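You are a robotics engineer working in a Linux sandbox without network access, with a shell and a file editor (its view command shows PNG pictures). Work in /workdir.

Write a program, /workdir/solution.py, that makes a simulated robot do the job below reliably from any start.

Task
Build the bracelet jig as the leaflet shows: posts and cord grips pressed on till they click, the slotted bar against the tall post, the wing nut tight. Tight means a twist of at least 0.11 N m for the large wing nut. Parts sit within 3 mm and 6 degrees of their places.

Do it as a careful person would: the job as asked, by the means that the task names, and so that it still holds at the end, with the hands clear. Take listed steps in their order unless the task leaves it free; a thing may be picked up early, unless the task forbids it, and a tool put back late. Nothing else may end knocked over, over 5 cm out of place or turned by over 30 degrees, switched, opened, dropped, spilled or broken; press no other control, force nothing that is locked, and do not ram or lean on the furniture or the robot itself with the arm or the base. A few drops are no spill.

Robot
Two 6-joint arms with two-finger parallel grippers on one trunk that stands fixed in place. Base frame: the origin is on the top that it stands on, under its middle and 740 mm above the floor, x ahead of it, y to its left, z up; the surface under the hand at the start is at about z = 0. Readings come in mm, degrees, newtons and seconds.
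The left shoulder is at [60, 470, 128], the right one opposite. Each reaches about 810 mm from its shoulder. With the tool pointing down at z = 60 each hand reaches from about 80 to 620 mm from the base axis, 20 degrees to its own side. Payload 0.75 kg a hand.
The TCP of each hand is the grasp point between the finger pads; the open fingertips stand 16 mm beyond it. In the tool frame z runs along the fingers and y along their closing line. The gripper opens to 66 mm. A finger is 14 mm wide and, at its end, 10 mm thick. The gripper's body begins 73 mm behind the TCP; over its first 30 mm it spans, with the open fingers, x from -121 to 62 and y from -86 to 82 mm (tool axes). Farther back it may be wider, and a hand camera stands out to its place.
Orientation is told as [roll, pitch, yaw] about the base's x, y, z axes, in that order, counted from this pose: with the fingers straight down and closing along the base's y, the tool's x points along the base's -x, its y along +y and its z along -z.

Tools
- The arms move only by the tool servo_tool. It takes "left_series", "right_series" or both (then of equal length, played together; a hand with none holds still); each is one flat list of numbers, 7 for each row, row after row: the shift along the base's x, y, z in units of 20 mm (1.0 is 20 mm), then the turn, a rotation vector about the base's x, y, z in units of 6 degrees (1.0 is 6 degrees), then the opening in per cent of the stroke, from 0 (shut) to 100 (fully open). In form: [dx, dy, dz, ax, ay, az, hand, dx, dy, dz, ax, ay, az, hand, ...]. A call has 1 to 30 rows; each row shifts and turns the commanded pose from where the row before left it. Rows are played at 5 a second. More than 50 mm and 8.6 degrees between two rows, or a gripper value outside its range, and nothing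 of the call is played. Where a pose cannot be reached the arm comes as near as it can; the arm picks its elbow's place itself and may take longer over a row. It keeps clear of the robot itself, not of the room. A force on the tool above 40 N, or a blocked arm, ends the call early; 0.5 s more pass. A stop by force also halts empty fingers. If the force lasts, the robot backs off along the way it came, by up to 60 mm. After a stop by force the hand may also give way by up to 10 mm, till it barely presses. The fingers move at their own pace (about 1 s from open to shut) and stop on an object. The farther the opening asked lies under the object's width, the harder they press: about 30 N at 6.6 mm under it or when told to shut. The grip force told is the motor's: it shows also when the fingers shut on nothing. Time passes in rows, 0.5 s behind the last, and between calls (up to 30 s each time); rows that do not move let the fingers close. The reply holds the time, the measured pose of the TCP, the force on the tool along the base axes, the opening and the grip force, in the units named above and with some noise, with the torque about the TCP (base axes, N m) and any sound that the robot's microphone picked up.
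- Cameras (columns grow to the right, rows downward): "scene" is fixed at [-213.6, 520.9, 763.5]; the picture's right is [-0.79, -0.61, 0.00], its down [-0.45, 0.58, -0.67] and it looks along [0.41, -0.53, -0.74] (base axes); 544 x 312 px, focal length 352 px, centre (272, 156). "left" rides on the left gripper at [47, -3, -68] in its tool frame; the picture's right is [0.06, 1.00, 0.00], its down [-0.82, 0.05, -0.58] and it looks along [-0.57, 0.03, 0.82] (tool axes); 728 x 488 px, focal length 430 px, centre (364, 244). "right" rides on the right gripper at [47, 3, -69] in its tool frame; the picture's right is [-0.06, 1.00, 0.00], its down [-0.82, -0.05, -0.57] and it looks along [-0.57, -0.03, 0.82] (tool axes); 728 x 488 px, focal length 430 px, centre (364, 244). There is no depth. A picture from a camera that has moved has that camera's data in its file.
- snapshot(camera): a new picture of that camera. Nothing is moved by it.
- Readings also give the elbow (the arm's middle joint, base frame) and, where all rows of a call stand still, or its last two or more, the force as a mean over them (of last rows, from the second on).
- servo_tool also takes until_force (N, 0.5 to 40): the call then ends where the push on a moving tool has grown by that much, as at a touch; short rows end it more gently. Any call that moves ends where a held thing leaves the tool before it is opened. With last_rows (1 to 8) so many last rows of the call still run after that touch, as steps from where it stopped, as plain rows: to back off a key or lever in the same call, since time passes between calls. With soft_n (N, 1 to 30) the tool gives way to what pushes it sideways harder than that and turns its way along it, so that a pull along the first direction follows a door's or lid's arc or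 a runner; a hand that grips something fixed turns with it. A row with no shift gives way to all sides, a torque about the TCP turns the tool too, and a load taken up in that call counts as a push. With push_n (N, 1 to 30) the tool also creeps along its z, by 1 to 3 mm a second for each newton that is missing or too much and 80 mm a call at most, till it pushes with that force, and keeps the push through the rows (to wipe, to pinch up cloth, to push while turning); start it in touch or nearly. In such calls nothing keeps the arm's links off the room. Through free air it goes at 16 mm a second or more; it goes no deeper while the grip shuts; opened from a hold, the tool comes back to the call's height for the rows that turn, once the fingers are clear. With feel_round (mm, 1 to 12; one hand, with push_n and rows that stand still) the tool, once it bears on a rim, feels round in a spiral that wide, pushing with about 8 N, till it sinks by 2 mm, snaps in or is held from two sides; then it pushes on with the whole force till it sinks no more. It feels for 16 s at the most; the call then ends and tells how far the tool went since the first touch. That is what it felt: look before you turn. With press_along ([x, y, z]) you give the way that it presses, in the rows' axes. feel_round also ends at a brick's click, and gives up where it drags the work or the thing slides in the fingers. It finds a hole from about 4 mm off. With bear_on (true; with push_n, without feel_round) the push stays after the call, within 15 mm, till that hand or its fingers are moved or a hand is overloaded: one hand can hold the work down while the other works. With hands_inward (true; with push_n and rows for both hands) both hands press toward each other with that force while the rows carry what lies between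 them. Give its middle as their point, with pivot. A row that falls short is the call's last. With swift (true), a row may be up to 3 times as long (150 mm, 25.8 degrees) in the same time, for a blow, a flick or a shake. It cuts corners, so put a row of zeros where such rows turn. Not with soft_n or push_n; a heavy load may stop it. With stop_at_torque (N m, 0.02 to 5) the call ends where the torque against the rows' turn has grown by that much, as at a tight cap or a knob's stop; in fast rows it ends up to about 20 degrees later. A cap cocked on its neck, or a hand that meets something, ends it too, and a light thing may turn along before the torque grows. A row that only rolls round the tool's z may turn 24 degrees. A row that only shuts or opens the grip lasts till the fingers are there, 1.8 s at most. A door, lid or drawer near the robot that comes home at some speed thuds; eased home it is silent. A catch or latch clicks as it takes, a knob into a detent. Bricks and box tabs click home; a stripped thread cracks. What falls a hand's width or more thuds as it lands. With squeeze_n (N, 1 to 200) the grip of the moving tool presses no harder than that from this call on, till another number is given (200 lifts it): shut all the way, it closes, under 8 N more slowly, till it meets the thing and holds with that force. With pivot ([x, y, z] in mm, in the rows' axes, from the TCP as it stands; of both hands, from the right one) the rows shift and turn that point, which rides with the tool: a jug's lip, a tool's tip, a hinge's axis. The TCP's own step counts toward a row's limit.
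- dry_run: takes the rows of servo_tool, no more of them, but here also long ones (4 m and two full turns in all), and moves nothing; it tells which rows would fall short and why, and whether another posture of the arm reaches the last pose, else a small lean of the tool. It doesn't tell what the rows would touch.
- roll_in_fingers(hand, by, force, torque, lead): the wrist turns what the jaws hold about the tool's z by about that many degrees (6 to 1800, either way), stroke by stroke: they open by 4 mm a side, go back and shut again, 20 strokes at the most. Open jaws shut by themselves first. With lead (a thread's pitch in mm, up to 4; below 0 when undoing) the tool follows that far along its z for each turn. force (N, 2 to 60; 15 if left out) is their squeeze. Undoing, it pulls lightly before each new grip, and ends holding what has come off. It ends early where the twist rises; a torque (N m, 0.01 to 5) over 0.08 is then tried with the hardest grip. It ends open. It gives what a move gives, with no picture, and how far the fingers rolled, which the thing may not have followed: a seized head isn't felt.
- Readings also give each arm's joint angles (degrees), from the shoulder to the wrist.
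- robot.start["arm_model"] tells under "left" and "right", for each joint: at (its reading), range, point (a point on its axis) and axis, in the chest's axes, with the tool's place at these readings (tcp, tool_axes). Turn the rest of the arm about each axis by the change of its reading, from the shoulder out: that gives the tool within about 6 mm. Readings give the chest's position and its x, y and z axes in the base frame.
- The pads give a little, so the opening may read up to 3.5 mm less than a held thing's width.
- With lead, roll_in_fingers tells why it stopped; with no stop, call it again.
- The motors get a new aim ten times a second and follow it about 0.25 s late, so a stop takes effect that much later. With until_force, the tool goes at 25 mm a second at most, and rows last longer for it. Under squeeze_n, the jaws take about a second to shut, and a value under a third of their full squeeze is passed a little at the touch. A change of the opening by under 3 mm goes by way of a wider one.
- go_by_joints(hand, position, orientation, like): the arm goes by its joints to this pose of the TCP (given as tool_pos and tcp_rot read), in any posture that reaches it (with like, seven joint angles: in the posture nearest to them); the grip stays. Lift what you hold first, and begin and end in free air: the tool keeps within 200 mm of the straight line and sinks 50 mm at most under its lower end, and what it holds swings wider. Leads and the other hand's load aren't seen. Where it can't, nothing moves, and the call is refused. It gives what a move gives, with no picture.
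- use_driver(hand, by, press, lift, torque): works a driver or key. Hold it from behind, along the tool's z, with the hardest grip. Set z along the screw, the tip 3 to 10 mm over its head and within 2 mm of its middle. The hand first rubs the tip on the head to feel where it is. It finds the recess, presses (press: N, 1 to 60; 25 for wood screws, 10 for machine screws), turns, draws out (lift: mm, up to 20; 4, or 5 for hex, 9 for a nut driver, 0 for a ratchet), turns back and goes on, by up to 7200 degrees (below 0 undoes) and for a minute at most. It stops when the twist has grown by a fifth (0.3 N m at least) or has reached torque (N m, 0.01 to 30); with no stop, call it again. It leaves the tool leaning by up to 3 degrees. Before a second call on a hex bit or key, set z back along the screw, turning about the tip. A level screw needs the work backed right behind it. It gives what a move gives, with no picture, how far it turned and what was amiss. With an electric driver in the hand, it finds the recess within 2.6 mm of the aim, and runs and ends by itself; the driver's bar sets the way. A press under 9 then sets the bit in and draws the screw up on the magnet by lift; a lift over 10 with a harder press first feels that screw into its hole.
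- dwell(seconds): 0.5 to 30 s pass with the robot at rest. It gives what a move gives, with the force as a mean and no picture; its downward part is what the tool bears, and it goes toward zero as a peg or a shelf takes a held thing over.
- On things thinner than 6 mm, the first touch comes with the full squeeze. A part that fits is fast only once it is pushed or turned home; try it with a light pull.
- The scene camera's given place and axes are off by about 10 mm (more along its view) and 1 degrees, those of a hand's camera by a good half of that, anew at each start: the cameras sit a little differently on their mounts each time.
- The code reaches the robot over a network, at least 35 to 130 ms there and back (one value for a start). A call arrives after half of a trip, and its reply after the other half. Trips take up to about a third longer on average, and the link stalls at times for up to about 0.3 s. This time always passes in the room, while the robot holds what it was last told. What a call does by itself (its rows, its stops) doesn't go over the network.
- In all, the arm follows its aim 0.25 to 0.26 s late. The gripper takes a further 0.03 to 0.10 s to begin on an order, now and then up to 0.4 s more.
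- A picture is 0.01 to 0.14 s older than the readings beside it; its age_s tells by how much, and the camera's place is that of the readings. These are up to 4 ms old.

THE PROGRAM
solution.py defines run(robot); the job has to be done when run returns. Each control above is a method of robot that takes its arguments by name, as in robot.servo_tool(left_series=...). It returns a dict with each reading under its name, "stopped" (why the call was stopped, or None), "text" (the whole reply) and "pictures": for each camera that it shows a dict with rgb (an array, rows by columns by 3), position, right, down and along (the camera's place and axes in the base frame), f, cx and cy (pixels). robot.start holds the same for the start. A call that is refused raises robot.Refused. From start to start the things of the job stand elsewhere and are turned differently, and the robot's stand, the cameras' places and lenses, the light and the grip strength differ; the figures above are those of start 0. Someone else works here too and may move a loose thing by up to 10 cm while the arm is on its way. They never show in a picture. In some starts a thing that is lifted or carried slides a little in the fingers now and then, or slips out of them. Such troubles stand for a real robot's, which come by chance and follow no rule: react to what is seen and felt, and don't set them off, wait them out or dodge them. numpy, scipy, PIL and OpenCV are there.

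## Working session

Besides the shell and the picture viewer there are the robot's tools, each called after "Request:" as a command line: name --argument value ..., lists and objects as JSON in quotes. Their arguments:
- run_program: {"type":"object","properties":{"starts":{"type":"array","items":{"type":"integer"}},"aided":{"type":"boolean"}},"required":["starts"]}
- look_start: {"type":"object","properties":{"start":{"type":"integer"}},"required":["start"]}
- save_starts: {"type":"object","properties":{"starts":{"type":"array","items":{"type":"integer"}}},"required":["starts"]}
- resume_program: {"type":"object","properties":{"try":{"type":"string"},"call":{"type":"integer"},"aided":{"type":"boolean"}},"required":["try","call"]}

Start 0 reads:
time: 0.0
left_tool_pos: [334.2, 251.2, 227.0]
left_tcp_rot: [0.6, 0.6, -0.2]
left_contact_force: [0.1, 0.1, 0.2]
left_torque: [0.01, 0.02, 0.0]
left_grip_width: 66.0
left_grip_force: 0.0
left_joint angles: [38.6, -1.1, 0.0, 91.6, -0.1, 90.4, 38.4]
left_elbow: [102.3, 435.4, 431.6]
right_tool_pos: [287.6, -25.2, 225.2]
right_tcp_rot: [-0.8, 0.5, 0.2]
right_contact_force: [-0.3, 0.2, 0.1]
right_torque: [-0.02, 0.01, 0.02]
right_grip_width: 65.9
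right_grip_force: 0.0
right_joint angles: [62.8, 32.9, 0.0, 42.1, 0.1, 105.9, 62.6]
right_elbow: [155.6, -280.6, 346.1]
chest position: [0.2, -0.1, 127.8]
chest axes: [[1.0, 0.0, 0.0], [0.0, 1.0, 0.0], [0.0, 0.0, 1.0]]
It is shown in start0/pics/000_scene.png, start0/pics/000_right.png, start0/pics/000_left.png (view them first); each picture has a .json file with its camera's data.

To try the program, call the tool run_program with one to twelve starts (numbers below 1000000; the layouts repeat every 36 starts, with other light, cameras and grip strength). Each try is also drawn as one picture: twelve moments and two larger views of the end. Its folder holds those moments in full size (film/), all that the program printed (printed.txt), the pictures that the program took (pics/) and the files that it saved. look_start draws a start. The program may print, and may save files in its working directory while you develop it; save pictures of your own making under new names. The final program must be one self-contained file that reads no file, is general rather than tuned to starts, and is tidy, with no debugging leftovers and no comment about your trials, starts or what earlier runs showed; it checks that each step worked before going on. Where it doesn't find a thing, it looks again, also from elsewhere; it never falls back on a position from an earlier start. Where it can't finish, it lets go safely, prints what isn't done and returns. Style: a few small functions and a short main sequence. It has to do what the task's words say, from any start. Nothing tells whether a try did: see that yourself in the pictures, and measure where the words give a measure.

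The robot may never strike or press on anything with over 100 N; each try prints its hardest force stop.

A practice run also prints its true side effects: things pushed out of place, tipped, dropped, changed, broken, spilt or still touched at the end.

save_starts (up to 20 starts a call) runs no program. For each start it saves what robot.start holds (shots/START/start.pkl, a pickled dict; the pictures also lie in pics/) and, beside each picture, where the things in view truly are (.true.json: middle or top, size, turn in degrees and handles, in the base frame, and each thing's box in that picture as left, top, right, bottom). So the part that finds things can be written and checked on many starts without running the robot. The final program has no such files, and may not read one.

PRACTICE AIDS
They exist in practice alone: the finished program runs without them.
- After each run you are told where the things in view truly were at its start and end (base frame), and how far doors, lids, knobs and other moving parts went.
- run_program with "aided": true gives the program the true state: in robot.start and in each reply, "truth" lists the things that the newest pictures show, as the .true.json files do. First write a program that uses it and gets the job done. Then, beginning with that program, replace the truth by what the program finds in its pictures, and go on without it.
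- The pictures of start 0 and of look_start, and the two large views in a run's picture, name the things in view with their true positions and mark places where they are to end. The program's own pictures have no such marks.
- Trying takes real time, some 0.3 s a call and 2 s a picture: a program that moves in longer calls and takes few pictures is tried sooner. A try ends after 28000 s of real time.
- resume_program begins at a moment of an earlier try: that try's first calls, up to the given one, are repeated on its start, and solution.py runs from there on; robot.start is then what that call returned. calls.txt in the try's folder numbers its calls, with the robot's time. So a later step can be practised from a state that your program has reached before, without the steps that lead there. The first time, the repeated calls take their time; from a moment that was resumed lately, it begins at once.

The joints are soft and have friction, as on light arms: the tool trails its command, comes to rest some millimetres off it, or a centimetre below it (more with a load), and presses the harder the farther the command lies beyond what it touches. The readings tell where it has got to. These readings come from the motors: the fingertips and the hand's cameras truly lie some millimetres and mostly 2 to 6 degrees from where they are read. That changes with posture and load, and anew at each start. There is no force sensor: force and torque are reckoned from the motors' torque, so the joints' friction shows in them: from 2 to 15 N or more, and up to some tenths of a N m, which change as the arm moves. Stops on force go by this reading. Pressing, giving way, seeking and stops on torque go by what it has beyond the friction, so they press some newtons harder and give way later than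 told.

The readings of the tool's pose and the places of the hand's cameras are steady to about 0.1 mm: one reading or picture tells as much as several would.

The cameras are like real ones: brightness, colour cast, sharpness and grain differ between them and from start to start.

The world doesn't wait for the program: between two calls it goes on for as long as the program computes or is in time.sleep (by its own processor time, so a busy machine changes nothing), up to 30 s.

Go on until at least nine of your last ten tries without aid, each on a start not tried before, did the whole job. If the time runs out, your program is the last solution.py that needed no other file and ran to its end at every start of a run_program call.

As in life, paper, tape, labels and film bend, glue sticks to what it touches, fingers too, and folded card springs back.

```bash
cd /workdir; ls -laR . | head -60; cat start0/pics/*.json; nproc; free -g; python3 -V
```

```text
.:
total 16
drwxr-xr-x  4 agent agent 4096 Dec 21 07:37 .
drwxr-xr-x 22 root  root  4096 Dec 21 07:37 ..
drwxr-xr-x  2 agent agent 4096 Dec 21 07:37 pics
drwxr-xr-x  3 agent agent 4096 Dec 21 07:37 start0

./pics:
total 8
drwxr-xr-x 2 agent agent 4096 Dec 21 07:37 .
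drwxr-xr-x 4 agent agent 4096 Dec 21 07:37 ..

./start0:
total 12
drwxr-xr-x 3 agent agent 4096 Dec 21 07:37 .
drwxr-xr-x 4 agent agent 4096 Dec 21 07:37 ..
drwxr-xr-x 2 agent agent 4096 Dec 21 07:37 pics

./start0/pics:
total 1096
drwxr-xr-x 2 agent agent   4096 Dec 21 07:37 .
drwxr-xr-x 3 agent agent   4096 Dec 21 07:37 ..
-rw-r--r-- 1 agent agent    191 Jan  1  1970 000_left.json
-rw-r--r-- 1 agent agent 414216 Jan  1  1970 000_left.png
-rw-r--r-- 1 agent agent    195 Jan  1  1970 000_right.json
-rw-r--r-- 1 agent agent 414909 Jan  1  1970 000_right.png
-rw-r--r-- 1 agent agent    197 Jan  1  1970 000_scene.json
-rw-r--r-- 1 agent agent 265570 Jan  1  1970 000_scene.png
{"position": [288.5, 248.7, 295.8], "right": [-0.055, 0.9984, 0.0107], "down": [0.8226, 0.0392, 0.5673], "along": [0.566, 0.04, -0.8234], "f": 429.6, "cx": 364.0, "cy": 244.0, "age_s": 0.089}{"position": [242.2, -22.3, 293.1], "right": [0.0581, 0.9982, -0.0143], "down": [0.822, -0.0397, 0.5681], "along": [0.5666, -0.0447, -0.8228], "f": 429.6, "cx": 364.0, "cy": 244.0, "age_s": 0.09}{"position": [-213.6, 520.9, 763.5], "right": [-0.7906, -0.6124, 0.0], "down": [-0.4524, 0.5841, -0.6739], "along": [0.4127, -0.5328, -0.7388], "f": 351.6, "cx": 272.0, "cy": 156.0, "age_s": 0.093}2
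               total        used        free      shared  buff/cache   available
Mem:               3           0           3           0           0           3
Swap:              0           0           0
Python 3.13.15
```

View /workdir/start0/pics/000_scene.png

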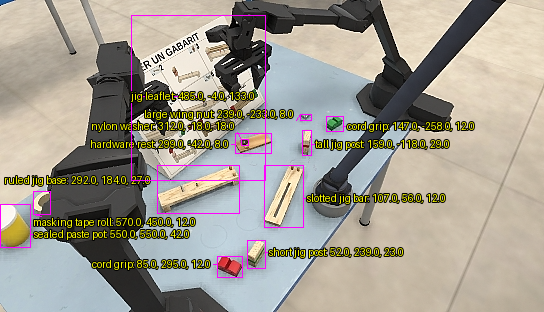

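View /workdir/start0/pics/000_right.png

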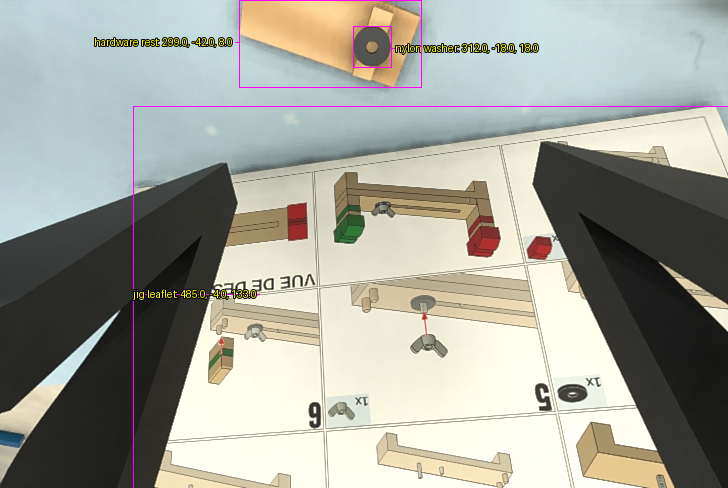

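View /workdir/start0/pics/000_left.png

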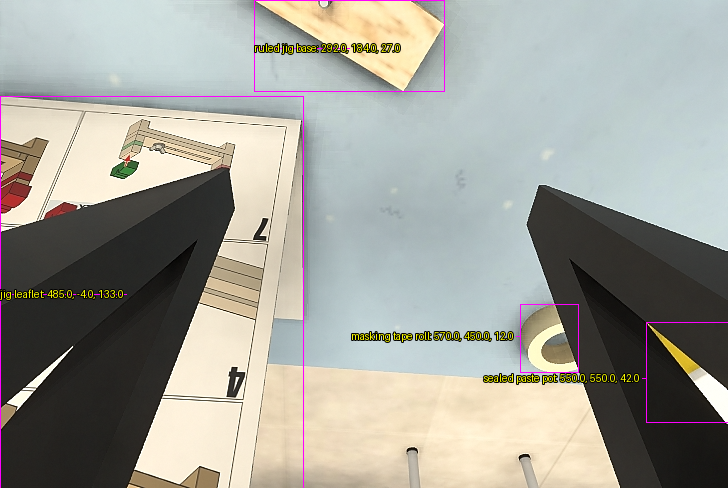

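Request:
save_starts --starts '[0,1,2,3,4,5,6,7,8,9,10,11,12,13,14,15,16,17,18,19]'

```text
shots/0: start.pkl, pics/000_scene.true.json, pics/000_right.true.json, pics/000_left.true.json
shots/1: start.pkl, pics/000_scene.true.json, pics/000_right.true.json, pics/000_left.true.json
shots/2: start.pkl, pics/000_scene.true.json, pics/000_right.true.json, pics/000_left.true.json
shots/3: start.pkl, pics/000_scene.true.json, pics/000_right.true.json, pics/000_left.true.json
shots/4: start.pkl, pics/000_scene.true.json, pics/000_right.true.json, pics/000_left.true.json
shots/5: start.pkl, pics/000_scene.true.json, pics/000_right.true.json, pics/000_left.true.json
shots/6: start.pkl, pics/000_scene.true.json, pics/000_right.true.json, pics/000_left.true.json
shots/7: start.pkl, pics/000_scene.true.json, pics/000_right.true.json, pics/000_left.true.json
shots/8: start.pkl, pics/000_scene.true.json, pics/000_right.true.json, pics/000_left.true.json
shots/9: start.pkl, pics/000_scene.true.json, pics/000_right.true.json, pics/000_left.true.json
shots/10: start.pkl, pics/000_scene.true.json, pics/000_right.true.json, pics/000_left.true.json
shots/11: start.pkl, pics/000_scene.true.json, pics/000_right.true.json, pics/000_left.true.json
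shots/12: start.pkl, pics/000_scene.true.json, pics/000_right.true.json, pics/000_left.true.json
shots/13: start.pkl, pics/000_scene.true.json, pics/000_right.true.json, pics/000_left.true.json
shots/14: start.pkl, pics/000_scene.true.json, pics/000_right.true.json, pics/000_left.true.json
shots/15: start.pkl, pics/000_scene.true.json, pics/000_right.true.json, pics/000_left.true.json
shots/16: start.pkl, pics/000_scene.true.json, pics/000_right.true.json, pics/000_left.true.json
shots/17: start.pkl, pics/000_scene.true.json, pics/000_right.true.json, pics/000_left.true.json
shots/18: start.pkl, pics/000_scene.true.json, pics/000_right.true.json, pics/000_left.true.json
shots/19: start.pkl, pics/000_scene.true.json, pics/000_right.true.json, pics/000_left.true.json
```

Request:
look_start --start 1

```text
time: 0.0
left_tool_pos: [346.6, 62.4, 224.8]
left_tcp_rot: [0.8, 0.6, -0.3]
left_contact_force: [-0.4, 0.5, -0.1]
left_torque: [0.01, -0.01, 0.0]
left_grip_width: 65.9
left_grip_force: 0.1
left_joint angles: [54.9, 32.4, 0.0, 43.0, 0.0, 105.5, 54.5]
left_elbow: [181.0, 297.7, 349.1]
right_tool_pos: [317.4, -271.0, 281.4]
right_tcp_rot: [-0.4, 0.6, 0.2]
right_contact_force: [-0.6, -0.3, -0.5]
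right_torque: [-0.02, -0.05, 0.01]
right_grip_width: 66.1
right_grip_force: 0.0
right_joint angles: [37.6, -5.2, 0.0, 85.8, 0.1, 100.1, 37.4]
right_elbow: [83.8, -451.0, 430.8]
chest position: [0.1, -0.1, 128.0]
chest axes: [[1.0, -0.0002, 0.0], [0.0002, 1.0, 0.0], [0.0, 0.0, 1.0]]
pictures: runs/002_start1/pics/000_scene.png, runs/002_start1/pics/000_right.png, runs/002_start1/pics/000_left.png
```

Request:
save_starts --starts '[20,21,22,23,24,25,26,27,28,29,30,31,32,33,34,35]'

```text
shots/20: start.pkl, pics/000_scene.true.json, pics/000_right.true.json, pics/000_left.true.json
shots/21: start.pkl, pics/000_scene.true.json, pics/000_right.true.json, pics/000_left.true.json
shots/22: start.pkl, pics/000_scene.true.json, pics/000_right.true.json, pics/000_left.true.json
shots/23: start.pkl, pics/000_scene.true.json, pics/000_right.true.json, pics/000_left.true.json
shots/24: start.pkl, pics/000_scene.true.json, pics/000_right.true.json, pics/000_left.true.json
shots/25: start.pkl, pics/000_scene.true.json, pics/000_right.true.json, pics/000_left.true.json
shots/26: start.pkl, pics/000_scene.true.json, pics/000_right.true.json, pics/000_left.true.json
shots/27: start.pkl, pics/000_scene.true.json, pics/000_right.true.json, pics/000_left.true.json
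shots/28: start.pkl, pics/000_scene.true.json, pics/000_right.true.json, pics/000_left.true.json
shots/29: start.pkl, pics/000_scene.true.json, pics/000_right.true.json, pics/000_left.true.json
shots/30: start.pkl, pics/000_scene.true.json, pics/000_right.true.json, pics/000_left.true.json
shots/31: start.pkl, pics/000_scene.true.json, pics/000_right.true.json, pics/000_left.true.json
shots/32: start.pkl, pics/000_scene.true.json, pics/000_right.true.json, pics/000_left.true.json
shots/33: start.pkl, pics/000_scene.true.json, pics/000_right.true.json, pics/000_left.true.json
shots/34: start.pkl, pics/000_scene.true.json, pics/000_right.true.json, pics/000_left.true.json
shots/35: start.pkl, pics/000_scene.true.json, pics/000_right.true.json, pics/000_left.true.json
```

```bash
cd /workdir; ls shots/0 shots/0/pics; cat shots/0/pics/000_scene.true.json; echo; cat shots/0/pics/000_right.true.json; python3 -c "
import pickle
d=pickle.load(open('shots/0/start.pkl','rb'))
for k,v in d.items():
    if k=='pictures':
        for c,p in v.items(): print(c,{a:(b if a!='rgb' else b.shape) for a,b in p.items()})
    else: print(k,v)
"; pip list 2>/dev/null
```

```text
shots/0:
pics
start.pkl

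shots/0/pics:
000_left.json
000_left.png
000_left.true.json
000_right.json
000_right.png
000_right.true.json
000_scene.json
000_scene.png
000_scene.true.json
{"time_s": 0.0, "things": [{"name": "ruled jig base", "centre": [292.0, 184.0, 27.0], "size": [208.0, 42.0, 54.0], "yaw": 65.0, "tilt": 0, "foot_top_z": [0.0, 54.0], "box": [157, 165, 239, 213]}, {"name": "slotted jig bar", "centre": [107.0, 56.0, 12.0], "size": [190.0, 42.0, 23.0], "yaw": -73.0, "tilt": 0, "foot_top_z": [0.0, 23.0], "box": [264, 165, 303, 227]}, {"name": "nylon washer", "centre": [312.0, -18.0, 18.0], "size": [22.0, 21.0, 3.0], "yaw": -117.0, "tilt": 0, "foot_top_z": [16.0, 19.0], "box": [241, 139, 248, 145]}, {"name": "tall jig post", "centre": [159.0, -118.0, 29.0], "size": [18.0, 42.0, 58.0], "yaw": 26.0, "tilt": 0, "foot_top_z": [0.0, 58.0], "box": [302, 130, 311, 155]}, {"name": "large wing nut", "centre": [239.0, -233.0, 8.0], "size": [33.0, 14.0, 16.0], "yaw": 41.0, "tilt": 0, "foot_top_z": [0.0, 16.0], "box": [300, 114, 311, 120]}, {"name": "short jig post", "centre": [52.0, 239.0, 23.0], "size": [18.0, 42.0, 47.0], "yaw": 9.0, "tilt": 0, "foot_top_z": [0.0, 47.0], "box": [247, 240, 265, 268]}, {"name": "cord grip", "centre": [85.0, 295.0, 12.0], "size": [25.0, 49.0, 24.0], "yaw": 104.0, "tilt": 0, "foot_top_z": [0.0, 24.0], "box": [217, 256, 242, 277]}, {"name": "cord grip", "centre": [147.0, -258.0, 12.0], "size": [25.0, 49.0, 24.0], "yaw": 167.0, "tilt": 0, "foot_top_z": [0.0, 24.0], "box": [326, 116, 343, 131]}, {"name": "hardware rest", "centre": [299.0, -42.0, 8.0], "size": [100.0, 44.0, 16.0], "yaw": -117.0, "tilt": 0, "foot_top_z": [0.0, 16.0], "box": [235, 133, 271, 153]}, {"name": "jig leaflet", "centre": [485.0, -4.0, 133.0], "size": [420.0, 193.0, 265.0], "yaw": -89.0, "tilt": 0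, "foot_top_z": [0.0, 265.0], "box": [131, 15, 265, 180]}, {"name": "masking tape roll", "centre": [570.0, 450.0, 12.0], "size": [68.0, 65.0, 24.0], "yaw": -90.0, "tilt": 0, "foot_top_z": [0.0, 24.0], "box": [33, 191, 50, 214]}, {"name": "sealed paste pot", "centre": [550.0, 550.0, 42.0], "size": [75.0, 75.0, 83.0], "yaw": -90.0, "tilt": 0, "foot_top_z": [0.0, 83.0], "box": [0, 204, 30, 247]}]}
{"time_s": 0.0, "things": [{"name": "ruled jig base", "centre": [292.0, 184.0, 27.0], "size": [208.0, 42.0, 54.0], "yaw": 65.0, "tilt": 0, "foot_top_z": [0.0, 54.0]}, {"name": "slotted jig bar", "centre": [107.0, 56.0, 12.0], "size": [190.0, 42.0, 23.0], "yaw": -73.0, "tilt": 0, "foot_top_z": [0.0, 23.0]}, {"name": "nylon washer", "centre": [312.0, -18.0, 18.0], "size": [22.0, 21.0, 3.0], "yaw": -117.0, "tilt": 0, "foot_top_z": [16.0, 19.0], "box": [353, 26, 391, 67]}, {"name": "tall jig post", "centre": [159.0, -118.0, 29.0], "size": [18.0, 42.0, 58.0], "yaw": 26.0, "tilt": 0, "foot_top_z": [0.0, 58.0]}, {"name": "large wing nut", "centre": [239.0, -233.0, 8.0], "size": [33.0, 14.0, 16.0], "yaw": 41.0, "tilt": 0, "foot_top_z": [0.0, 16.0]}, {"name": "short jig post", "centre": [52.0, 239.0, 23.0], "size": [18.0, 42.0, 47.0], "yaw": 9.0, "tilt": 0, "foot_top_z": [0.0, 47.0]}, {"name": "cord grip", "centre": [85.0, 295.0, 12.0], "size": [25.0, 49.0, 24.0], "yaw": 104.0, "tilt": 0, "foot_top_z": [0.0, 24.0]}, {"name": "cord grip", "centre": [147.0, -258.0, 12.0], "size": [25.0, 49.0, 24.0], "yaw": 167.0, "tilt": 0, "foot_top_z": [0.0, 24.0]}, {"name": "hardware rest", "centre": [299.0, -42.0, 8.0], "size": [100.0, 44.0, 16.0], "yaw": -117.0, "tilt": 0, "foot_top_z": [0.0, 16.0], "box": [239, 0, 421, 87]}, {"name": "jig leaflet", "centre": [485.0, -4.0, 133.0], "size": [420.0, 193.0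, 265.0], "yaw": -89.0, "tilt": 0, "foot_top_z": [0.0, 265.0], "box": [133, 106, 728, 488]}, {"name": "masking tape roll", "centre": [570.0, 450.0, 12.0], "size": [68.0, 65.0, 24.0], "yaw": -90.0, "tilt": 0, "foot_top_z": [0.0, 24.0]}, {"name": "sealed paste pot", "centre": [550.0, 550.0, 42.0], "size": [75.0, 75.0, 83.0], "yaw": -90.0, "tilt": 0, "foot_top_z": [0.0, 83.0]}]}stopped None
text time: 0.0
left_tool_pos: [334.2, 251.2, 227.0]
left_tcp_rot: [0.6, 0.6, -0.2]
left_contact_force: [0.1, 0.1, 0.2]
left_torque: [0.01, 0.02, 0.0]
left_grip_width: 66.0
left_grip_force: 0.0
left_joint angles: [38.6, -1.1, 0.0, 91.6, -0.1, 90.4, 38.4]
left_elbow: [102.3, 435.4, 431.6]
right_tool_pos: [287.6, -25.2, 225.2]
right_tcp_rot: [-0.8, 0.5, 0.2]
right_contact_force: [-0.3, 0.2, 0.1]
right_torque: [-0.02, 0.01, 0.02]
right_grip_width: 65.9
right_grip_force: 0.0
right_joint angles: [62.8, 32.9, 0.0, 42.1, 0.1, 105.9, 62.6]
right_elbow: [155.6, -280.6, 346.1]
chest position: [0.2, -0.1, 127.8]
chest axes: [[1.0, 0.0, 0.0], [0.0, 1.0, 0.0], [0.0, 0.0, 1.0]]
time 0.0
left_tool_pos [334.2, 251.2, 227.0]
left_tcp_rot [0.6, 0.6, -0.2]
left_contact_force [0.1, 0.1, 0.2]
left_torque [0.01, 0.02, 0.0]
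left_grip_width 66.0
left_grip_force 0.0
left_joint angles [38.6, -1.1, 0.0, 91.6, -0.1, 90.4, 38.4]
left_elbow [102.3, 435.4, 431.6]
right_tool_pos [287.6, -25.2, 225.2]
right_tcp_rot [-0.8, 0.5, 0.2]
right_contact_force [-0.3, 0.2, 0.1]
right_torque [-0.02, 0.01, 0.02]
right_grip_width 65.9
right_grip_force 0.0
right_joint angles [62.8, 32.9, 0.0, 42.1, 0.1, 105.9, 62.6]
right_elbow [155.6, -280.6, 346.1]
chest position [0.2, -0.1, 127.8]
chest axes [[1.0, 0.0, 0.0], [0.0, 1.0, 0.0], [0.0, 0.0, 1.0]]
scene {'position': array([-213.6,  520.9,  763.5]), 'right': array([-0.7906, -0.6124,  0.    ]), 'down': array([-0.4524,  0.5841, -0.6739]), 'along': array([ 0.4127, -0.5328, -0.7388]), 'f': 351.6, 'cx': 272.0, 'cy': 156.0, 'age_s': 0.093, 'rgb': (312, 544, 3)}
right {'position': array([242.2, -22.3, 293.1]), 'right': array([ 0.0581,  0.9982, -0.0143]), 'down': array([ 0.822 , -0.0397,  0.5681]), 'along': array([ 0.5666, -0.0447, -0.8228]), 'f': 429.6, 'cx': 364.0, 'cy': 244.0, 'age_s': 0.09, 'rgb': (488, 728, 3)}
left {'position': array([288.5, 248.7, 295.8]), 'right': array([-0.055 ,  0.9984,  0.0107]), 'down': array([0.8226, 0.0392, 0.5673]), 'along': array([ 0.566 ,  0.04  , -0.8234]), 'f': 429.6, 'cx': 364.0, 'cy': 244.0, 'age_s': 0.089, 'rgb': (488, 728, 3)}
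arm_model {'left': {'at': [38.62, -1.12, 0.0, 91.6, -0.05, 90.36, 38.4], 'range': [[-175.0, 175.0], [-104.0, 70.0], [0.0, 0.0], [2.0, 178.0], [-175.0, 175.0], [-105.0, 126.0], [-175.0, 175.0]], 'point': [[60.0, 470.0, -48.0], [60.0, 470.0, 0.0], [60.0, 470.0, 0.0], [101.9, 436.5, 301.1], [258.2, 311.7, 299.5], [336.3, 249.2, 298.6], [335.2, 250.3, 193.9]], 'axis': [[0.0, 0.0, -1.0], [0.6242, 0.7813, 0.0], [0.0, 0.0, 0.0], [0.6242, 0.7813, 0.0], [-0.7812, 0.6242, 0.0084], [0.6242, 0.7813, 0.0009], [0.0109, -0.0098, 0.9999]], 'slides': [False, False, False, False, False, False, False], 'tcp': [334.2, 251.2, 98.9], 'tool_axes': [[-0.9999, 0.0031, 0.0101], [0.0032, 0.9999, 0.0098], [-0.0101, 0.0098, -0.9999]]}, 'right': {'at': [62.83, 32.94, 0.0, 42.11, 0.15, 105.92, 62.64], 'range': [[-175.0, 175.0], [-104.0, 70.0], [0.0, 0.0], [2.0, 178.0], [-175.0, 175.0], [-105.0, 126.0], [-175.0, 175.0]], 'point': [[60.0, -470.0, -48.0], [60.0, -470.0, 0.0], [60.0, -470.0, 0.0], [157.3, -280.4, 219.4], [245.5, -108.5, 271.0], [289.6, -22.5, 296.8], [288.6, -24.0, 192.1]], 'axis': [[0.0, 0.0, 1.0], [-0.8897, 0.4566, 0.0], [0.0, 0.0, 0.0], [-0.8897, 0.4566, 0.0], [0.4411, 0.8596, 0.258], [-0.89, 0.456, 0.0025], [-0.0099, -0.0139, -0.9999]], 'slides': [False, False, False, False, False, False, False], 'tcp': [287.7, -25.3, 97.1], 'tool_axes': [[-1.0, -0.0033, 0.0092], [-0.0034, 0.9999, -0.0139], [-0.0091, -0.0139, -0.9999]]}}
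```

View /workdir/runs/002_start1/pics/000_scene.png

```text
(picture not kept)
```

View /workdir/runs/002_start1/pics/000_left.png

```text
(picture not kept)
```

```bash
cd /workdir; mkdir -p dev; cat > dev/ov.py <<'E'
import pickle,json,numpy as np
from PIL import Image
for s in range(36):
    d=pickle.load(open(f'shots/{s}/start.pkl','rb'))
    t=json.load(open(f'shots/{s}/pics/000_scene.true.json'))['things']
    print(s,'L',d['left_tool_pos'],'R',d['right_tool_pos'],'cam',d['pictures']['scene']['position'],d['pictures']['scene']['f'],d['pictures']['left']['f'], d['arm_model']['left']['point'][1], d['chest position'])
    print('   ',' | '.join(f"{x['name'].split()[0]}{x['name'].split()[-1]} {int(x['centre'][0])},{int(x['centre'][1])} y{int(x['yaw'])} {'x'.join(str(int(v)) for v in x['size'])}" for x in t))
for k in range(3):
    im=Image.new('RGB',(544*3,312*4))
    for i in range(12):
        d=pickle.load(open(f'shots/{k*12+i}/start.pkl','rb'))
        im.paste(Image.fromarray(d['pictures']['scene']['rgb']),(544*(i%3),312*(i//3)))
    im.save(f'dev/ov{k}.png')
E
python3 dev/ov.py
```

```text
0 L [334.2, 251.2, 227.0] R [287.6, -25.2, 225.2] cam [-213.6  520.9  763.5] 351.6 429.6 [60.0, 470.0, 0.0] [0.2, -0.1, 127.8]
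    ruledbase 292,184 y65 208x42x54 | slottedbar 107,56 y-73 190x42x23 | nylonwasher 312,-18 y-117 22x21x3 | tallpost 159,-118 y26 18x42x58 | largenut 239,-233 y41 33x14x16 | shortpost 52,239 y9 18x42x47 | cordgrip 85,295 y104 25x49x24 | cordgrip 147,-258 y167 25x49x24 | hardwarerest 299,-42 y-117 100x44x16 | jigleaflet 485,-4 y-89 420x193x265 | maskingroll 570,450 y-90 68x65x24 | sealedpot 550,550 y-90 75x75x83
1 L [346.6, 62.4, 224.8] R [317.4, -271.0, 281.4] cam [-487.4 -808.3  979.9] 428.6 429.6 [60.0, 470.0, 0.0] [0.1, -0.1, 128.0]
    ruledbase 192,-50 y-173 208x42x54 | slottedbar 194,113 y-167 190x42x23 | nylonwasher 166,-162 y-97 22x21x3 | tallpost -46,-93 y121 18x42x58 | shortpost 123,16 y62 18x42x47 | cordgrip 27,194 y159 25x49x24 | cordgrip 57,-330 y-98 25x49x24 | jigleaflet 472,94 y-93 420x193x265 | hardwarerest 163,-189 y-97 100x44x16 | maskingroll 520,400 y-90 68x65x24
2 L [346.6, 62.7, 224.0] R [313.3, -161.7, 225.2] cam [-347.  -481.7  635.7] 427.2 429.6 [60.0, 470.0, 0.0] [-0.0, 0.1, 128.0]
    ruledbase 90,-50 y-90 208x42x54 | slottedbar 266,61 y29 190x42x23 | nylonwasher 217,-85 y-63 22x21x3 | tallpost 8,-115 y-56 18x42x58 | largenut 164,-249 y100 33x14x16 | shortpost 26,179 y-161 18x42x47 | cordgrip 180,337 y137 25x49x24 | cordgrip 16,-228 y64 25x49x24 | jigleaflet 498,-74 y-93 420x193x265 | hardwarerest 229,-109 y-63 100x44x16 | maskingroll 570,350 y-90 68x65x24
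3 L [287.3, 28.7, 260.6] R [290.3, -201.2, 292.3] cam [-349.5 -508.3  697.9] 414.9 429.6 [60.0, 470.0, 0.0] [0.1, -0.1, 127.8]
    ruledbase 90,-50 y-90 208x42x54 | slottedbar 155,41 y86 190x42x23 | nylonwasher 229,-113 y-95 22x21x3 | tallpost 130,-306 y-72 18x42x58 | largenut 270,-249 y118 33x14x16 | shortpost 24,185 y24 18x42x47 | cordgrip 122,225 y108 25x49x24 | cordgrip 33,-275 y-165 25x49x24 | jigleaflet 436,-173 y-95 420x193x265 | hardwarerest 226,-140 y-95 100x44x16
4 L [287.9, 8.5, 225.1] R [418.8, -338.0, 226.7] cam [-222.3 -415.   822.4] 428.6 429.6 [60.0, 470.0, 0.0] [-0.0, -0.0, 128.0]
    ruledbase 171,-144 y89 208x42x54 | slottedbar 233,119 y99 190x42x23 | nylonwasher 255,-197 y-108 22x21x3 | tallpost 65,-156 y138 18x42x58 | largenut 309,-37 y3 33x14x16 | shortpost 87,41 y-152 18x42x47 | cordgrip 145,173 y56 25x49x24 | cordgrip 97,-310 y62 25x49x24 | jigleaflet 491,-45 y-93 420x193x265 | hardwarerest 247,-223 y-108 100x44x16
5 L [328.9, 126.8, 226.3] R [332.6, -118.0, 225.9] cam [-198.3  543.1  813.2] 368.6 429.6 [60.0, 470.0, 0.0] [-0.1, -0.0, 128.0]
    ruledbase 209,85 y-101 208x42x54 | slottedbar 170,-104 y170 190x42x23 | tallpost 170,-200 y4 18x42x58 | largenut 355,-234 y92 33x14x16 | shortpost 80,41 y-65 18x42x47 | cordgrip 23,258 y103 25x49x24 | cordgrip 66,-279 y-44 25x49x24 | jigleaflet 480,-172 y-90 420x193x265 | hardwarerest 263,-261 y-74 100x44x16 | maskingroll 570,350 y-90 68x65x24 | sealedpot 550,450 y-90 75x75x83
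6 L [342.6, 82.8, 224.5] R [386.3, -291.4, 225.5] cam [-433.7  668.6 1005.8] 428.6 429.6 [60.0, 470.0, 0.0] [-0.0, -0.1, 128.0]
    ruledbase 90,-50 y-90 208x42x54 | slottedbar 222,144 y-100 190x42x23 | tallpost 9,-224 y-16 18x42x58 | shortpost 23,123 y-154 18x42x47 | cordgrip 54,250 y-87 25x49x24 | cordgrip 157,-189 y64 25x49x24 | jigleaflet 445,-82 y-91 420x193x265 | hardwarerest 248,-206 y-100 100x44x16 | maskingroll 570,350 y-90 68x65x24
7 L [322.0, 142.9, 225.2] R [360.2, -210.0, 225.8] cam [ 392.8 -113.1 1014.2] 361.0 429.6 [60.0, 470.0, 0.0] [0.0, 0.2, 128.0]
    ruledbase 210,-50 y90 208x42x54 | slottedbar 121,-54 y-110 190x42x23 | nylonwasher 86,119 y62 22x21x3 | tallpost 288,-22 y-110 18x42x58 | largenut 68,269 y-178 33x14x16 | shortpost 194,-245 y-63 18x42x47 | cordgrip 101,-311 y13 25x49x24 | cordgrip 187,157 y-54 25x49x24 | hardwarerest 99,142 y62 100x44x16
8 L [330.5, 123.2, 258.5] R [317.1, -154.5, 225.7] cam [-476.6 -455.7  648.6] 423.2 429.6 [60.0, 470.0, 0.0] [-0.1, 0.2, 128.0]
    ruledbase 90,50 y-90 208x42x54 | slottedbar 233,33 y-88 190x42x23 | nylonwasher 215,-163 y-91 22x21x3 | tallpost 131,-111 y1 18x42x58 | largenut 309,-182 y129 33x14x16 | shortpost 84,268 y-106 18x42x47 | cordgrip 209,176 y0 25x49x24 | cordgrip 24,-305 y-2 25x49x24 | jigleaflet 427,112 y-97 420x193x265 | hardwarerest 215,-190 y-91 100x44x16
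9 L [417.4, 351.7, 226.6] R [351.8, -34.0, 224.0] cam [-262.4 -690.  1101. ] 428.6 429.6 [60.0, 470.0, 0.0] [0.1, -0.1, 127.9]
    ruledbase 139,65 y-93 208x42x54 | slottedbar 253,131 y115 190x42x23 | nylonwasher 217,-102 y-114 22x21x3 | tallpost 39,-81 y73 18x42x58 | shortpost 65,127 y-32 18x42x47 | cordgrip 197,301 y135 25x49x24 | cordgrip 172,-309 y29 25x49x24 | jigleaflet 506,-125 y-90 420x193x265 | maskingroll 570,400 y-90 68x65x24 | sealedpot 550,500 y-90 75x75x83 | hardwarerest 206,-127 y-114 100x44x16
10 L [322.2, 143.8, 226.4] R [302.6, -182.4, 278.0] cam [-127.9  663.5 1180.9] 428.6 429.6 [60.0, 470.0, 0.0] [-0.1, -0.0, 128.1]
    ruledbase 243,-13 y-1 208x42x54 | slottedbar 204,145 y-88 190x42x23 | nylonwasher 225,-134 y-68 22x21x3 | tallpost 117,-225 y122 18x42x58 | largenut 308,-196 y71 33x14x16 | shortpost 40,188 y82 18x42x47 | cordgrip 103,266 y-48 25x49x24 | cordgrip 207,-305 y116 25x49x24 | jigleaflet 502,138 y-96 420x193x265 | hardwarerest 235,-159 y-68 100x44x16 | maskingroll 570,450 y-90 68x65x24
11 L [288.8, 3.7, 224.6] R [308.6, -405.2, 345.7] cam [-253.6  627.8 1078.4] 428.6 429.6 [60.0, 470.0, 0.0] [0.0, 0.0, 128.0]
    ruledbase 125,-110 y-93 208x42x54 | slottedbar 216,-32 y79 190x42x23 | nylonwasher 300,-183 y-109 22x21x3 | tallpost 197,-206 y-18 18x42x58 | shortpost 223,139 y142 18x42x47 | cordgrip 223,-427 y-151 25x49x24 | jigleaflet 497,-91 y-98 420x193x265 | hardwarerest 291,-209 y-109 100x44x16
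12 L [301.3, 185.3, 294.7] R [350.4, -46.1, 223.7] cam [-182.9  805.  1068.5] 428.6 429.6 [60.0, 470.0, 0.0] [-0.0, -0.0, 128.1]
    ruledbase 90,50 y-90 208x42x54 | slottedbar 227,126 y76 190x42x23 | tallpost 145,-72 y-18 18x42x58 | largenut 372,-111 y106 33x14x16 | shortpost 34,107 y154 18x42x47 | cordgrip 116,333 y-163 25x49x24 | cordgrip 144,-240 y122 25x49x24 | jigleaflet 445,146 y-100 420x193x265 | hardwarerest 230,-124 y-78 100x44x16
13 L [331.5, 120.4, 224.5] R [322.7, -141.5, 250.0] cam [-465.9 1100.4 1105.9] 428.6 429.6 [60.0, 470.0, 0.0] [-0.1, -0.0, 128.2]
    ruledbase 90,-50 y-90 208x42x54 | slottedbar 227,57 y94 190x42x23 | tallpost 106,-241 y66 18x42x58 | shortpost 18,142 y-62 18x42x47 | cordgrip 286,266 y-22 25x49x24 | cordgrip 190,-352 y110 25x49x24 | jigleaflet 515,-8 y-93 420x193x265 | hardwarerest 188,-122 y-111 100x44x16 | maskingroll 570,350 y-90 68x65x24 | sealedpot 550,450 y-90 75x75x83
14 L [355.3, 461.1, 311.4] R [395.6, -470.0, 203.2] cam [-297.2  499.4  886.5] 390.0 429.6 [60.0, 470.0, 0.0] [0.1, -0.0, 128.0]
    ruledbase 123,109 y-83 208x42x54 | slottedbar 287,137 y-41 190x42x23 | nylonwasher 230,-103 y-90 22x21x3 | tallpost 308,-64 y-69 18x42x58 | largenut 240,10 y178 33x14x16 | shortpost 34,115 y-38 18x42x47 | cordgrip 135,294 y-124 25x49x24 | cordgrip 169,-251 y58 25x49x24 | sealedpot 550,550 y-90 75x75x83 | maskingroll 570,450 y-90 68x65x24 | hardwarerest 230,-130 y-90 100x44x16
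15 L [368.6, 277.4, 226.0] R [283.0, -58.0, 276.5] cam [-195.9  518.1  785.7] 373.7 429.6 [60.0, 470.0, 0.0] [-0.2, -0.1, 128.0]
    ruledbase 90,50 y-90 208x42x54 | slottedbar 262,103 y-81 190x42x23 | nylonwasher 189,-69 y-55 22x21x3 | tallpost 100,-112 y30 18x42x58 | largenut 189,-176 y20 33x14x16 | shortpost 0,118 y91 18x42x47 | cordgrip 91,321 y150 25x49x24 | cordgrip 123,-245 y-45 25x49x24 | jigleaflet 449,-57 y-85 420x193x265 | hardwarerest 204,-91 y-55 100x44x16 | maskingroll 570,450 y-90 68x65x24 | sealedpot 550,550 y-90 75x75x83
16 L [396.6, 469.2, 270.3] R [360.3, -453.2, 275.6] cam [-313.7  425.   976.8] 348.0 429.6 [60.0, 470.0, 0.0] [0.1, -0.1, 127.9]
    ruledbase 47,-192 y102 208x42x54 | slottedbar 283,153 y68 190x42x23 | tallpost 90,1 y-117 18x42x58 | shortpost 128,199 y54 18x42x47 | cordgrip 108,264 y-36 25x49x24 | cordgrip 171,-302 y80 25x49x24 | sealedpot 550,550 y-90 75x75x83 | maskingroll 570,450 y-90 68x65x24 | hardwarerest 219,-195 y-62 100x44x16
17 L [288.1, 2.0, 223.6] R [293.0, -341.4, 322.1] cam [-168.7 -516.3  811.1] 428.6 429.6 [60.0, 470.0, 0.0] [0.1, 0.1, 127.8]
    ruledbase 90,-50 y-90 208x42x54 | slottedbar 296,-28 y-108 190x42x23 | nylonwasher 93,-219 y-72 22x21x3 | tallpost 7,-163 y-74 18x42x58 | largenut 180,-180 y18 33x14x16 | shortpost 72,109 y-157 18x42x47 | cordgrip 208,164 y-39 25x49x24 | cordgrip 254,-224 y86 25x49x24 | jigleaflet 498,-151 y-92 420x193x265 | hardwarerest 101,-245 y-72 100x44x16
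18 L [311.4, 279.7, 327.7] R [287.2, -24.4, 223.7] cam [-568.1 -723.3  790.5] 428.6 429.6 [60.0, 470.0, 0.0] [-0.0, -0.0, 128.0]
    ruledbase 90,50 y-90 208x42x54 | slottedbar 204,149 y-80 190x42x23 | nylonwasher 180,-23 y-87 22x21x3 | tallpost 59,-94 y-93 18x42x58 | largenut 334,-185 y-137 33x14x16 | shortpost 9,177 y143 18x42x47 | cordgrip 158,341 y14 25x49x24 | cordgrip 95,-264 y-78 25x49x24 | jigleaflet 424,119 y-89 420x193x265 | hardwarerest 182,-49 y-87 100x44x16 | maskingroll 570,450 y-90 68x65x24
19 L [339.1, 93.6, 225.5] R [349.8, -227.1, 227.0] cam [-170.1 -482.1  802.7] 377.5 429.6 [60.0, 470.0, 0.0] [-0.1, -0.0, 128.1]
    ruledbase 116,-48 y104 208x42x54 | slottedbar 273,-30 y24 190x42x23 | nylonwasher 275,-215 y-94 22x21x3 | tallpost 76,-266 y155 18x42x58 | largenut 166,-206 y9 33x14x16 | cordgrip 122,332 y104 25x49x24 | cordgrip 177,-264 y74 25x49x24 | hardwarerest 273,-242 y-94 100x44x16 | jigleaflet 505,-78 y-95 420x193x265 | maskingroll 570,350 y-90 68x65x24 | sealedpot 550,450 y-90 75x75x83
20 L [327.1, 131.3, 224.6] R [332.2, -120.4, 264.7] cam [-195.  -516.3  693.3] 361.4 429.6 [60.0, 470.0, 0.0] [0.1, -0.1, 128.0]
    ruledbase 90,50 y-90 208x42x54 | slottedbar 241,102 y-135 190x42x23 | nylonwasher 155,-118 y-111 22x21x3 | tallpost 54,-123 y96 18x42x58 | largenut 338,-197 y7 33x14x16 | shortpost 83,316 y57 18x42x47 | cordgrip 252,278 y-3 25x49x24 | cordgrip 49,-223 y89 25x49x24 | jigleaflet 499,59 y-93 420x193x265 | hardwarerest 145,-143 y-111 100x44x16
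21 L [289.5, 203.1, 272.2] R [288.5, -19.8, 224.1] cam [-318.3 -446.5  771.3] 428.6 429.6 [60.0, 470.0, 0.0] [0.0, -0.2, 127.9]
    ruledbase 90,50 y-90 208x42x54 | slottedbar 213,77 y106 190x42x23 | nylonwasher 242,-120 y-90 22x21x3 | tallpost 137,-142 y53 18x42x58 | largenut 159,-70 y-85 33x14x16 | shortpost 0,102 y-29 18x42x47 | cordgrip 43,279 y-2 25x49x24 | cordgrip 265,-249 y-76 25x49x24 | jigleaflet 448,55 y-103 420x193x265 | hardwarerest 242,-147 y-90 100x44x16
22 L [350.6, 39.5, 224.5] R [297.3, -293.2, 316.7] cam [-572.   500.9  945. ] 428.6 429.6 [60.0, 470.0, 0.0] [-0.0, -0.2, 128.1]
    ruledbase 125,-99 y-79 208x42x54 | slottedbar 261,30 y-55 190x42x23 | tallpost 113,-280 y-81 18x42x58 | shortpost 172,168 y38 18x42x47 | cordgrip 62,190 y155 25x49x24 | cordgrip 200,-389 y71 25x49x24 | jigleaflet 482,30 y-83 420x193x265 | hardwarerest 253,-223 y-83 100x44x16 | maskingroll 570,350 y-90 68x65x24
23 L [322.7, 141.2, 225.8] R [319.1, -149.4, 226.6] cam [ 781.2 -482.  1037.3] 428.6 429.6 [60.0, 470.0, 0.0] [-0.0, -0.1, 128.1]
    ruledbase 172,-98 y96 208x42x54 | slottedbar 116,108 y-169 190x42x23 | tallpost 190,247 y-145 18x42x58 | largenut 75,202 y45 33x14x16 | shortpost 278,-53 y113 18x42x47 | cordgrip 160,-275 y-136 25x49x24 | cordgrip 212,346 y59 25x49x24 | hardwarerest 95,301 y119 100x44x16
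24 L [339.4, 95.2, 225.7] R [312.2, -164.2, 227.0] cam [-349.  -531.4  625.5] 428.6 429.6 [60.0, 470.0, 0.0] [0.0, -0.2, 127.9]
    ruledbase 129,-51 y-93 208x42x54 | slottedbar 265,124 y77 190x42x23 | nylonwasher 227,-64 y-56 22x21x3 | tallpost 115,-205 y-128 18x42x58 | largenut 260,-227 y175 33x14x16 | shortpost 189,136 y-36 18x42x47 | cordgrip 136,279 y-11 25x49x24 | cordgrip 295,-313 y77 25x49x24 | jigleaflet 502,-92 y-91 420x193x265 | hardwarerest 242,-87 y-56 100x44x16 | maskingroll 570,400 y-90 68x65x24
25 L [331.4, 119.2, 225.1] R [306.8, -175.1, 292.4] cam [-325.4  509.4  674.5] 428.6 429.6 [60.0, 470.0, 0.0] [-0.1, 0.1, 128.0]
    ruledbase 90,-50 y-90 208x42x54 | slottedbar 272,12 y25 190x42x23 | nylonwasher 263,-97 y-125 22x21x3 | tallpost 14,-115 y-49 18x42x58 | largenut 231,-210 y-77 33x14x16 | shortpost 37,114 y-150 18x42x47 | cordgrip 208,269 y140 25x49x24 | cordgrip 56,-240 y-54 25x49x24 | jigleaflet 506,-61 y-90 420x193x265 | hardwarerest 248,-119 y-125 100x44x16 | maskingroll 570,350 y-90 68x65x24 | sealedpot 550,450 y-90 75x75x83
26 L [304.7, 178.7, 268.6] R [349.7, -49.4, 223.5] cam [-138.1 -508.6  828.2] 374.9 429.6 [60.0, 470.0, 0.0] [0.0, -0.0, 127.9]
    ruledbase 90,50 y-90 208x42x54 | slottedbar 236,118 y-126 190x42x23 | nylonwasher 235,-39 y-104 22x21x3 | tallpost 30,-130 y75 18x42x58 | largenut 280,-148 y169 33x14x16 | shortpost 70,242 y-29 18x42x47 | cordgrip 224,256 y51 25x49x24 | cordgrip 172,-290 y-9 25x49x24 | jigleaflet 470,104 y-90 420x193x265 | hardwarerest 228,-65 y-104 100x44x16
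27 L [335.8, 107.3, 225.6] R [374.1, -301.0, 248.4] cam [-287.8 -967.5  891.5] 428.6 429.6 [60.0, 470.0, 0.0] [0.0, 0.0, 128.1]
    ruledbase 135,-73 y-90 208x42x54 | slottedbar 236,136 y97 190x42x23 | tallpost 44,-143 y121 18x42x58 | shortpost -16,217 y-84 18x42x47 | cordgrip 118,210 y170 25x49x24 | cordgrip 213,-379 y-122 25x49x24 | jigleaflet 450,100 y-87 420x193x265 | hardwarerest 271,-37 y-97 100x44x16
28 L [320.7, 146.0, 225.1] R [298.3, -188.9, 261.9] cam [-327.5  733.5  962.4] 428.6 429.6 [60.0, 470.0, 0.0] [0.0, -0.0, 128.2]
    ruledbase 90,0 y-90 208x42x54 | slottedbar 245,44 y-152 190x42x23 | tallpost -1,-142 y-90 18x42x58 | largenut 290,-222 y162 33x14x16 | shortpost 48,147 y-10 18x42x47 | cordgrip 119,275 y-150 25x49x24 | cordgrip 25,-226 y30 25x49x24 | jigleaflet 498,73 y-83 420x193x265 | hardwarerest 221,-142 y-94 100x44x16 | maskingroll 570,400 y-90 68x65x24
29 L [350.8, 34.3, 226.9] R [321.6, -267.1, 278.2] cam [-229.   407.4  855.3] 399.8 429.6 [60.0, 470.0, 0.0] [0.1, 0.1, 128.0]
    ruledbase 90,-50 y-90 208x42x54 | slottedbar 232,2 y157 190x42x23 | nylonwasher 282,-185 y-113 22x21x3 | tallpost 53,-252 y129 18x42x58 | largenut 309,-229 y86 33x14x16 | shortpost 127,104 y14 18x42x47 | cordgrip 199,273 y62 25x49x24 | cordgrip 118,-291 y-14 25x49x24 | jigleaflet 491,-135 y-81 420x193x265 | hardwarerest 271,-210 y-113 100x44x16 | maskingroll 570,350 y-90 68x65x24
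30 L [347.8, 54.3, 223.9] R [312.0, -278.9, 307.8] cam [-268.4 -596.3  632.8] 337.5 429.6 [60.0, 470.0, 0.0] [-0.1, 0.2, 128.2]
    ruledbase 90,-50 y-90 208x42x54 | slottedbar 230,-41 y87 190x42x23 | nylonwasher 187,-262 y-58 22x21x3 | tallpost 123,-195 y-18 18x42x58 | largenut 309,-203 y156 33x14x16 | shortpost 113,88 y89 18x42x47 | cordgrip 143,275 y-133 25x49x24 | cordgrip 2,-332 y-139 25x49x24 | jigleaflet 475,39 y-88 420x193x265 | hardwarerest 201,-285 y-58 100x44x16
31 L [347.6, 56.0, 224.7] R [320.9, -267.6, 279.2] cam [-240.7 -640.7  710.6] 392.6 429.6 [60.0, 470.0, 0.0] [-0.2, 0.0, 128.1]
    ruledbase 129,-40 y-99 208x42x54 | slottedbar 285,77 y-81 190x42x23 | nylonwasher 244,-243 y-62 22x21x3 | tallpost 26,-200 y-131 18x42x58 | largenut 40,-113 y123 33x14x16 | shortpost 77,161 y96 18x42x47 | cordgrip 168,275 y-65 25x49x24 | cordgrip 76,-341 y150 25x49x24 | jigleaflet 504,72 y-94 420x193x265 | hardwarerest 257,-267 y-62 100x44x16
32 L [356.8, 216.4, 225.9] R [336.7, -102.5, 225.0] cam [-277.9  350.2  840.2] 401.1 429.6 [60.0, 470.0, 0.0] [-0.0, 0.1, 127.8]
    ruledbase 90,50 y-90 208x42x54 | slottedbar 225,45 y15 190x42x23 | nylonwasher 258,-117 y-68 22x21x3 | tallpost 52,-178 y-151 18x42x58 | largenut 160,-228 y85 33x14x16 | shortpost 38,217 y90 18x42x47 | cordgrip 154,314 y63 25x49x24 | cordgrip 190,-357 y16 25x49x24 | jigleaflet 470,149 y-82 420x193x265 | hardwarerest 268,-142 y-68 100x44x16
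33 L [396.7, 469.4, 257.2] R [327.7, -370.3, 262.5] cam [-419.3  538.   811.5] 428.6 429.6 [60.0, 470.0, 0.0] [0.0, 0.0, 127.9]
    ruledbase 102,-76 y87 208x42x54 | slottedbar 225,99 y-84 190x42x23 | nylonwasher 237,-119 y-93 22x21x3 | tallpost 36,-181 y178 18x42x58 | shortpost -13,186 y143 18x42x47 | cordgrip 63,126 y117 25x49x24 | cordgrip 173,-289 y-114 25x49x24 | sealedpot 550,450 y-90 75x75x83 | jigleaflet 415,-122 y-79 420x193x265 | maskingroll 570,350 y-90 68x65x24 | hardwarerest 235,-146 y-93 100x44x16
34 L [311.6, 166.2, 295.4] R [343.1, -83.7, 224.3] cam [-202.1  695.  1130. ] 428.6 429.6 [60.0, 470.0, 0.0] [0.2, 0.0, 128.0]
    ruledbase 90,50 y-90 208x42x54 | slottedbar 240,7 y-22 190x42x23 | tallpost 63,-150 y132 18x42x58 | shortpost 2,208 y-104 18x42x47 | cordgrip 163,296 y40 25x49x24 | cordgrip 115,-268 y-99 25x49x24 | jigleaflet 480,137 y-95 420x193x265 | hardwarerest 195,-166 y-81 100x44x16
35 L [282.8, 212.8, 286.9] R [288.3, -19.7, 224.8] cam [-521.4  693.6  952.3] 428.6 429.6 [60.0, 470.0, 0.0] [-0.1, 0.0, 128.1]
    ruledbase 98,74 y-87 208x42x54 | slottedbar 217,237 y-101 190x42x23 | tallpost 70,-104 y-82 18x42x58 | largenut 259,-188 y-60 33x14x16 | shortpost 5,164 y-125 18x42x47 | cordgrip 16,259 y-170 25x49x24 | cordgrip 34,-269 y-69 25x49x24 | jigleaflet 455,11 y-91 420x193x265 | hardwarerest 179,-87 y-82 100x44x16
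```

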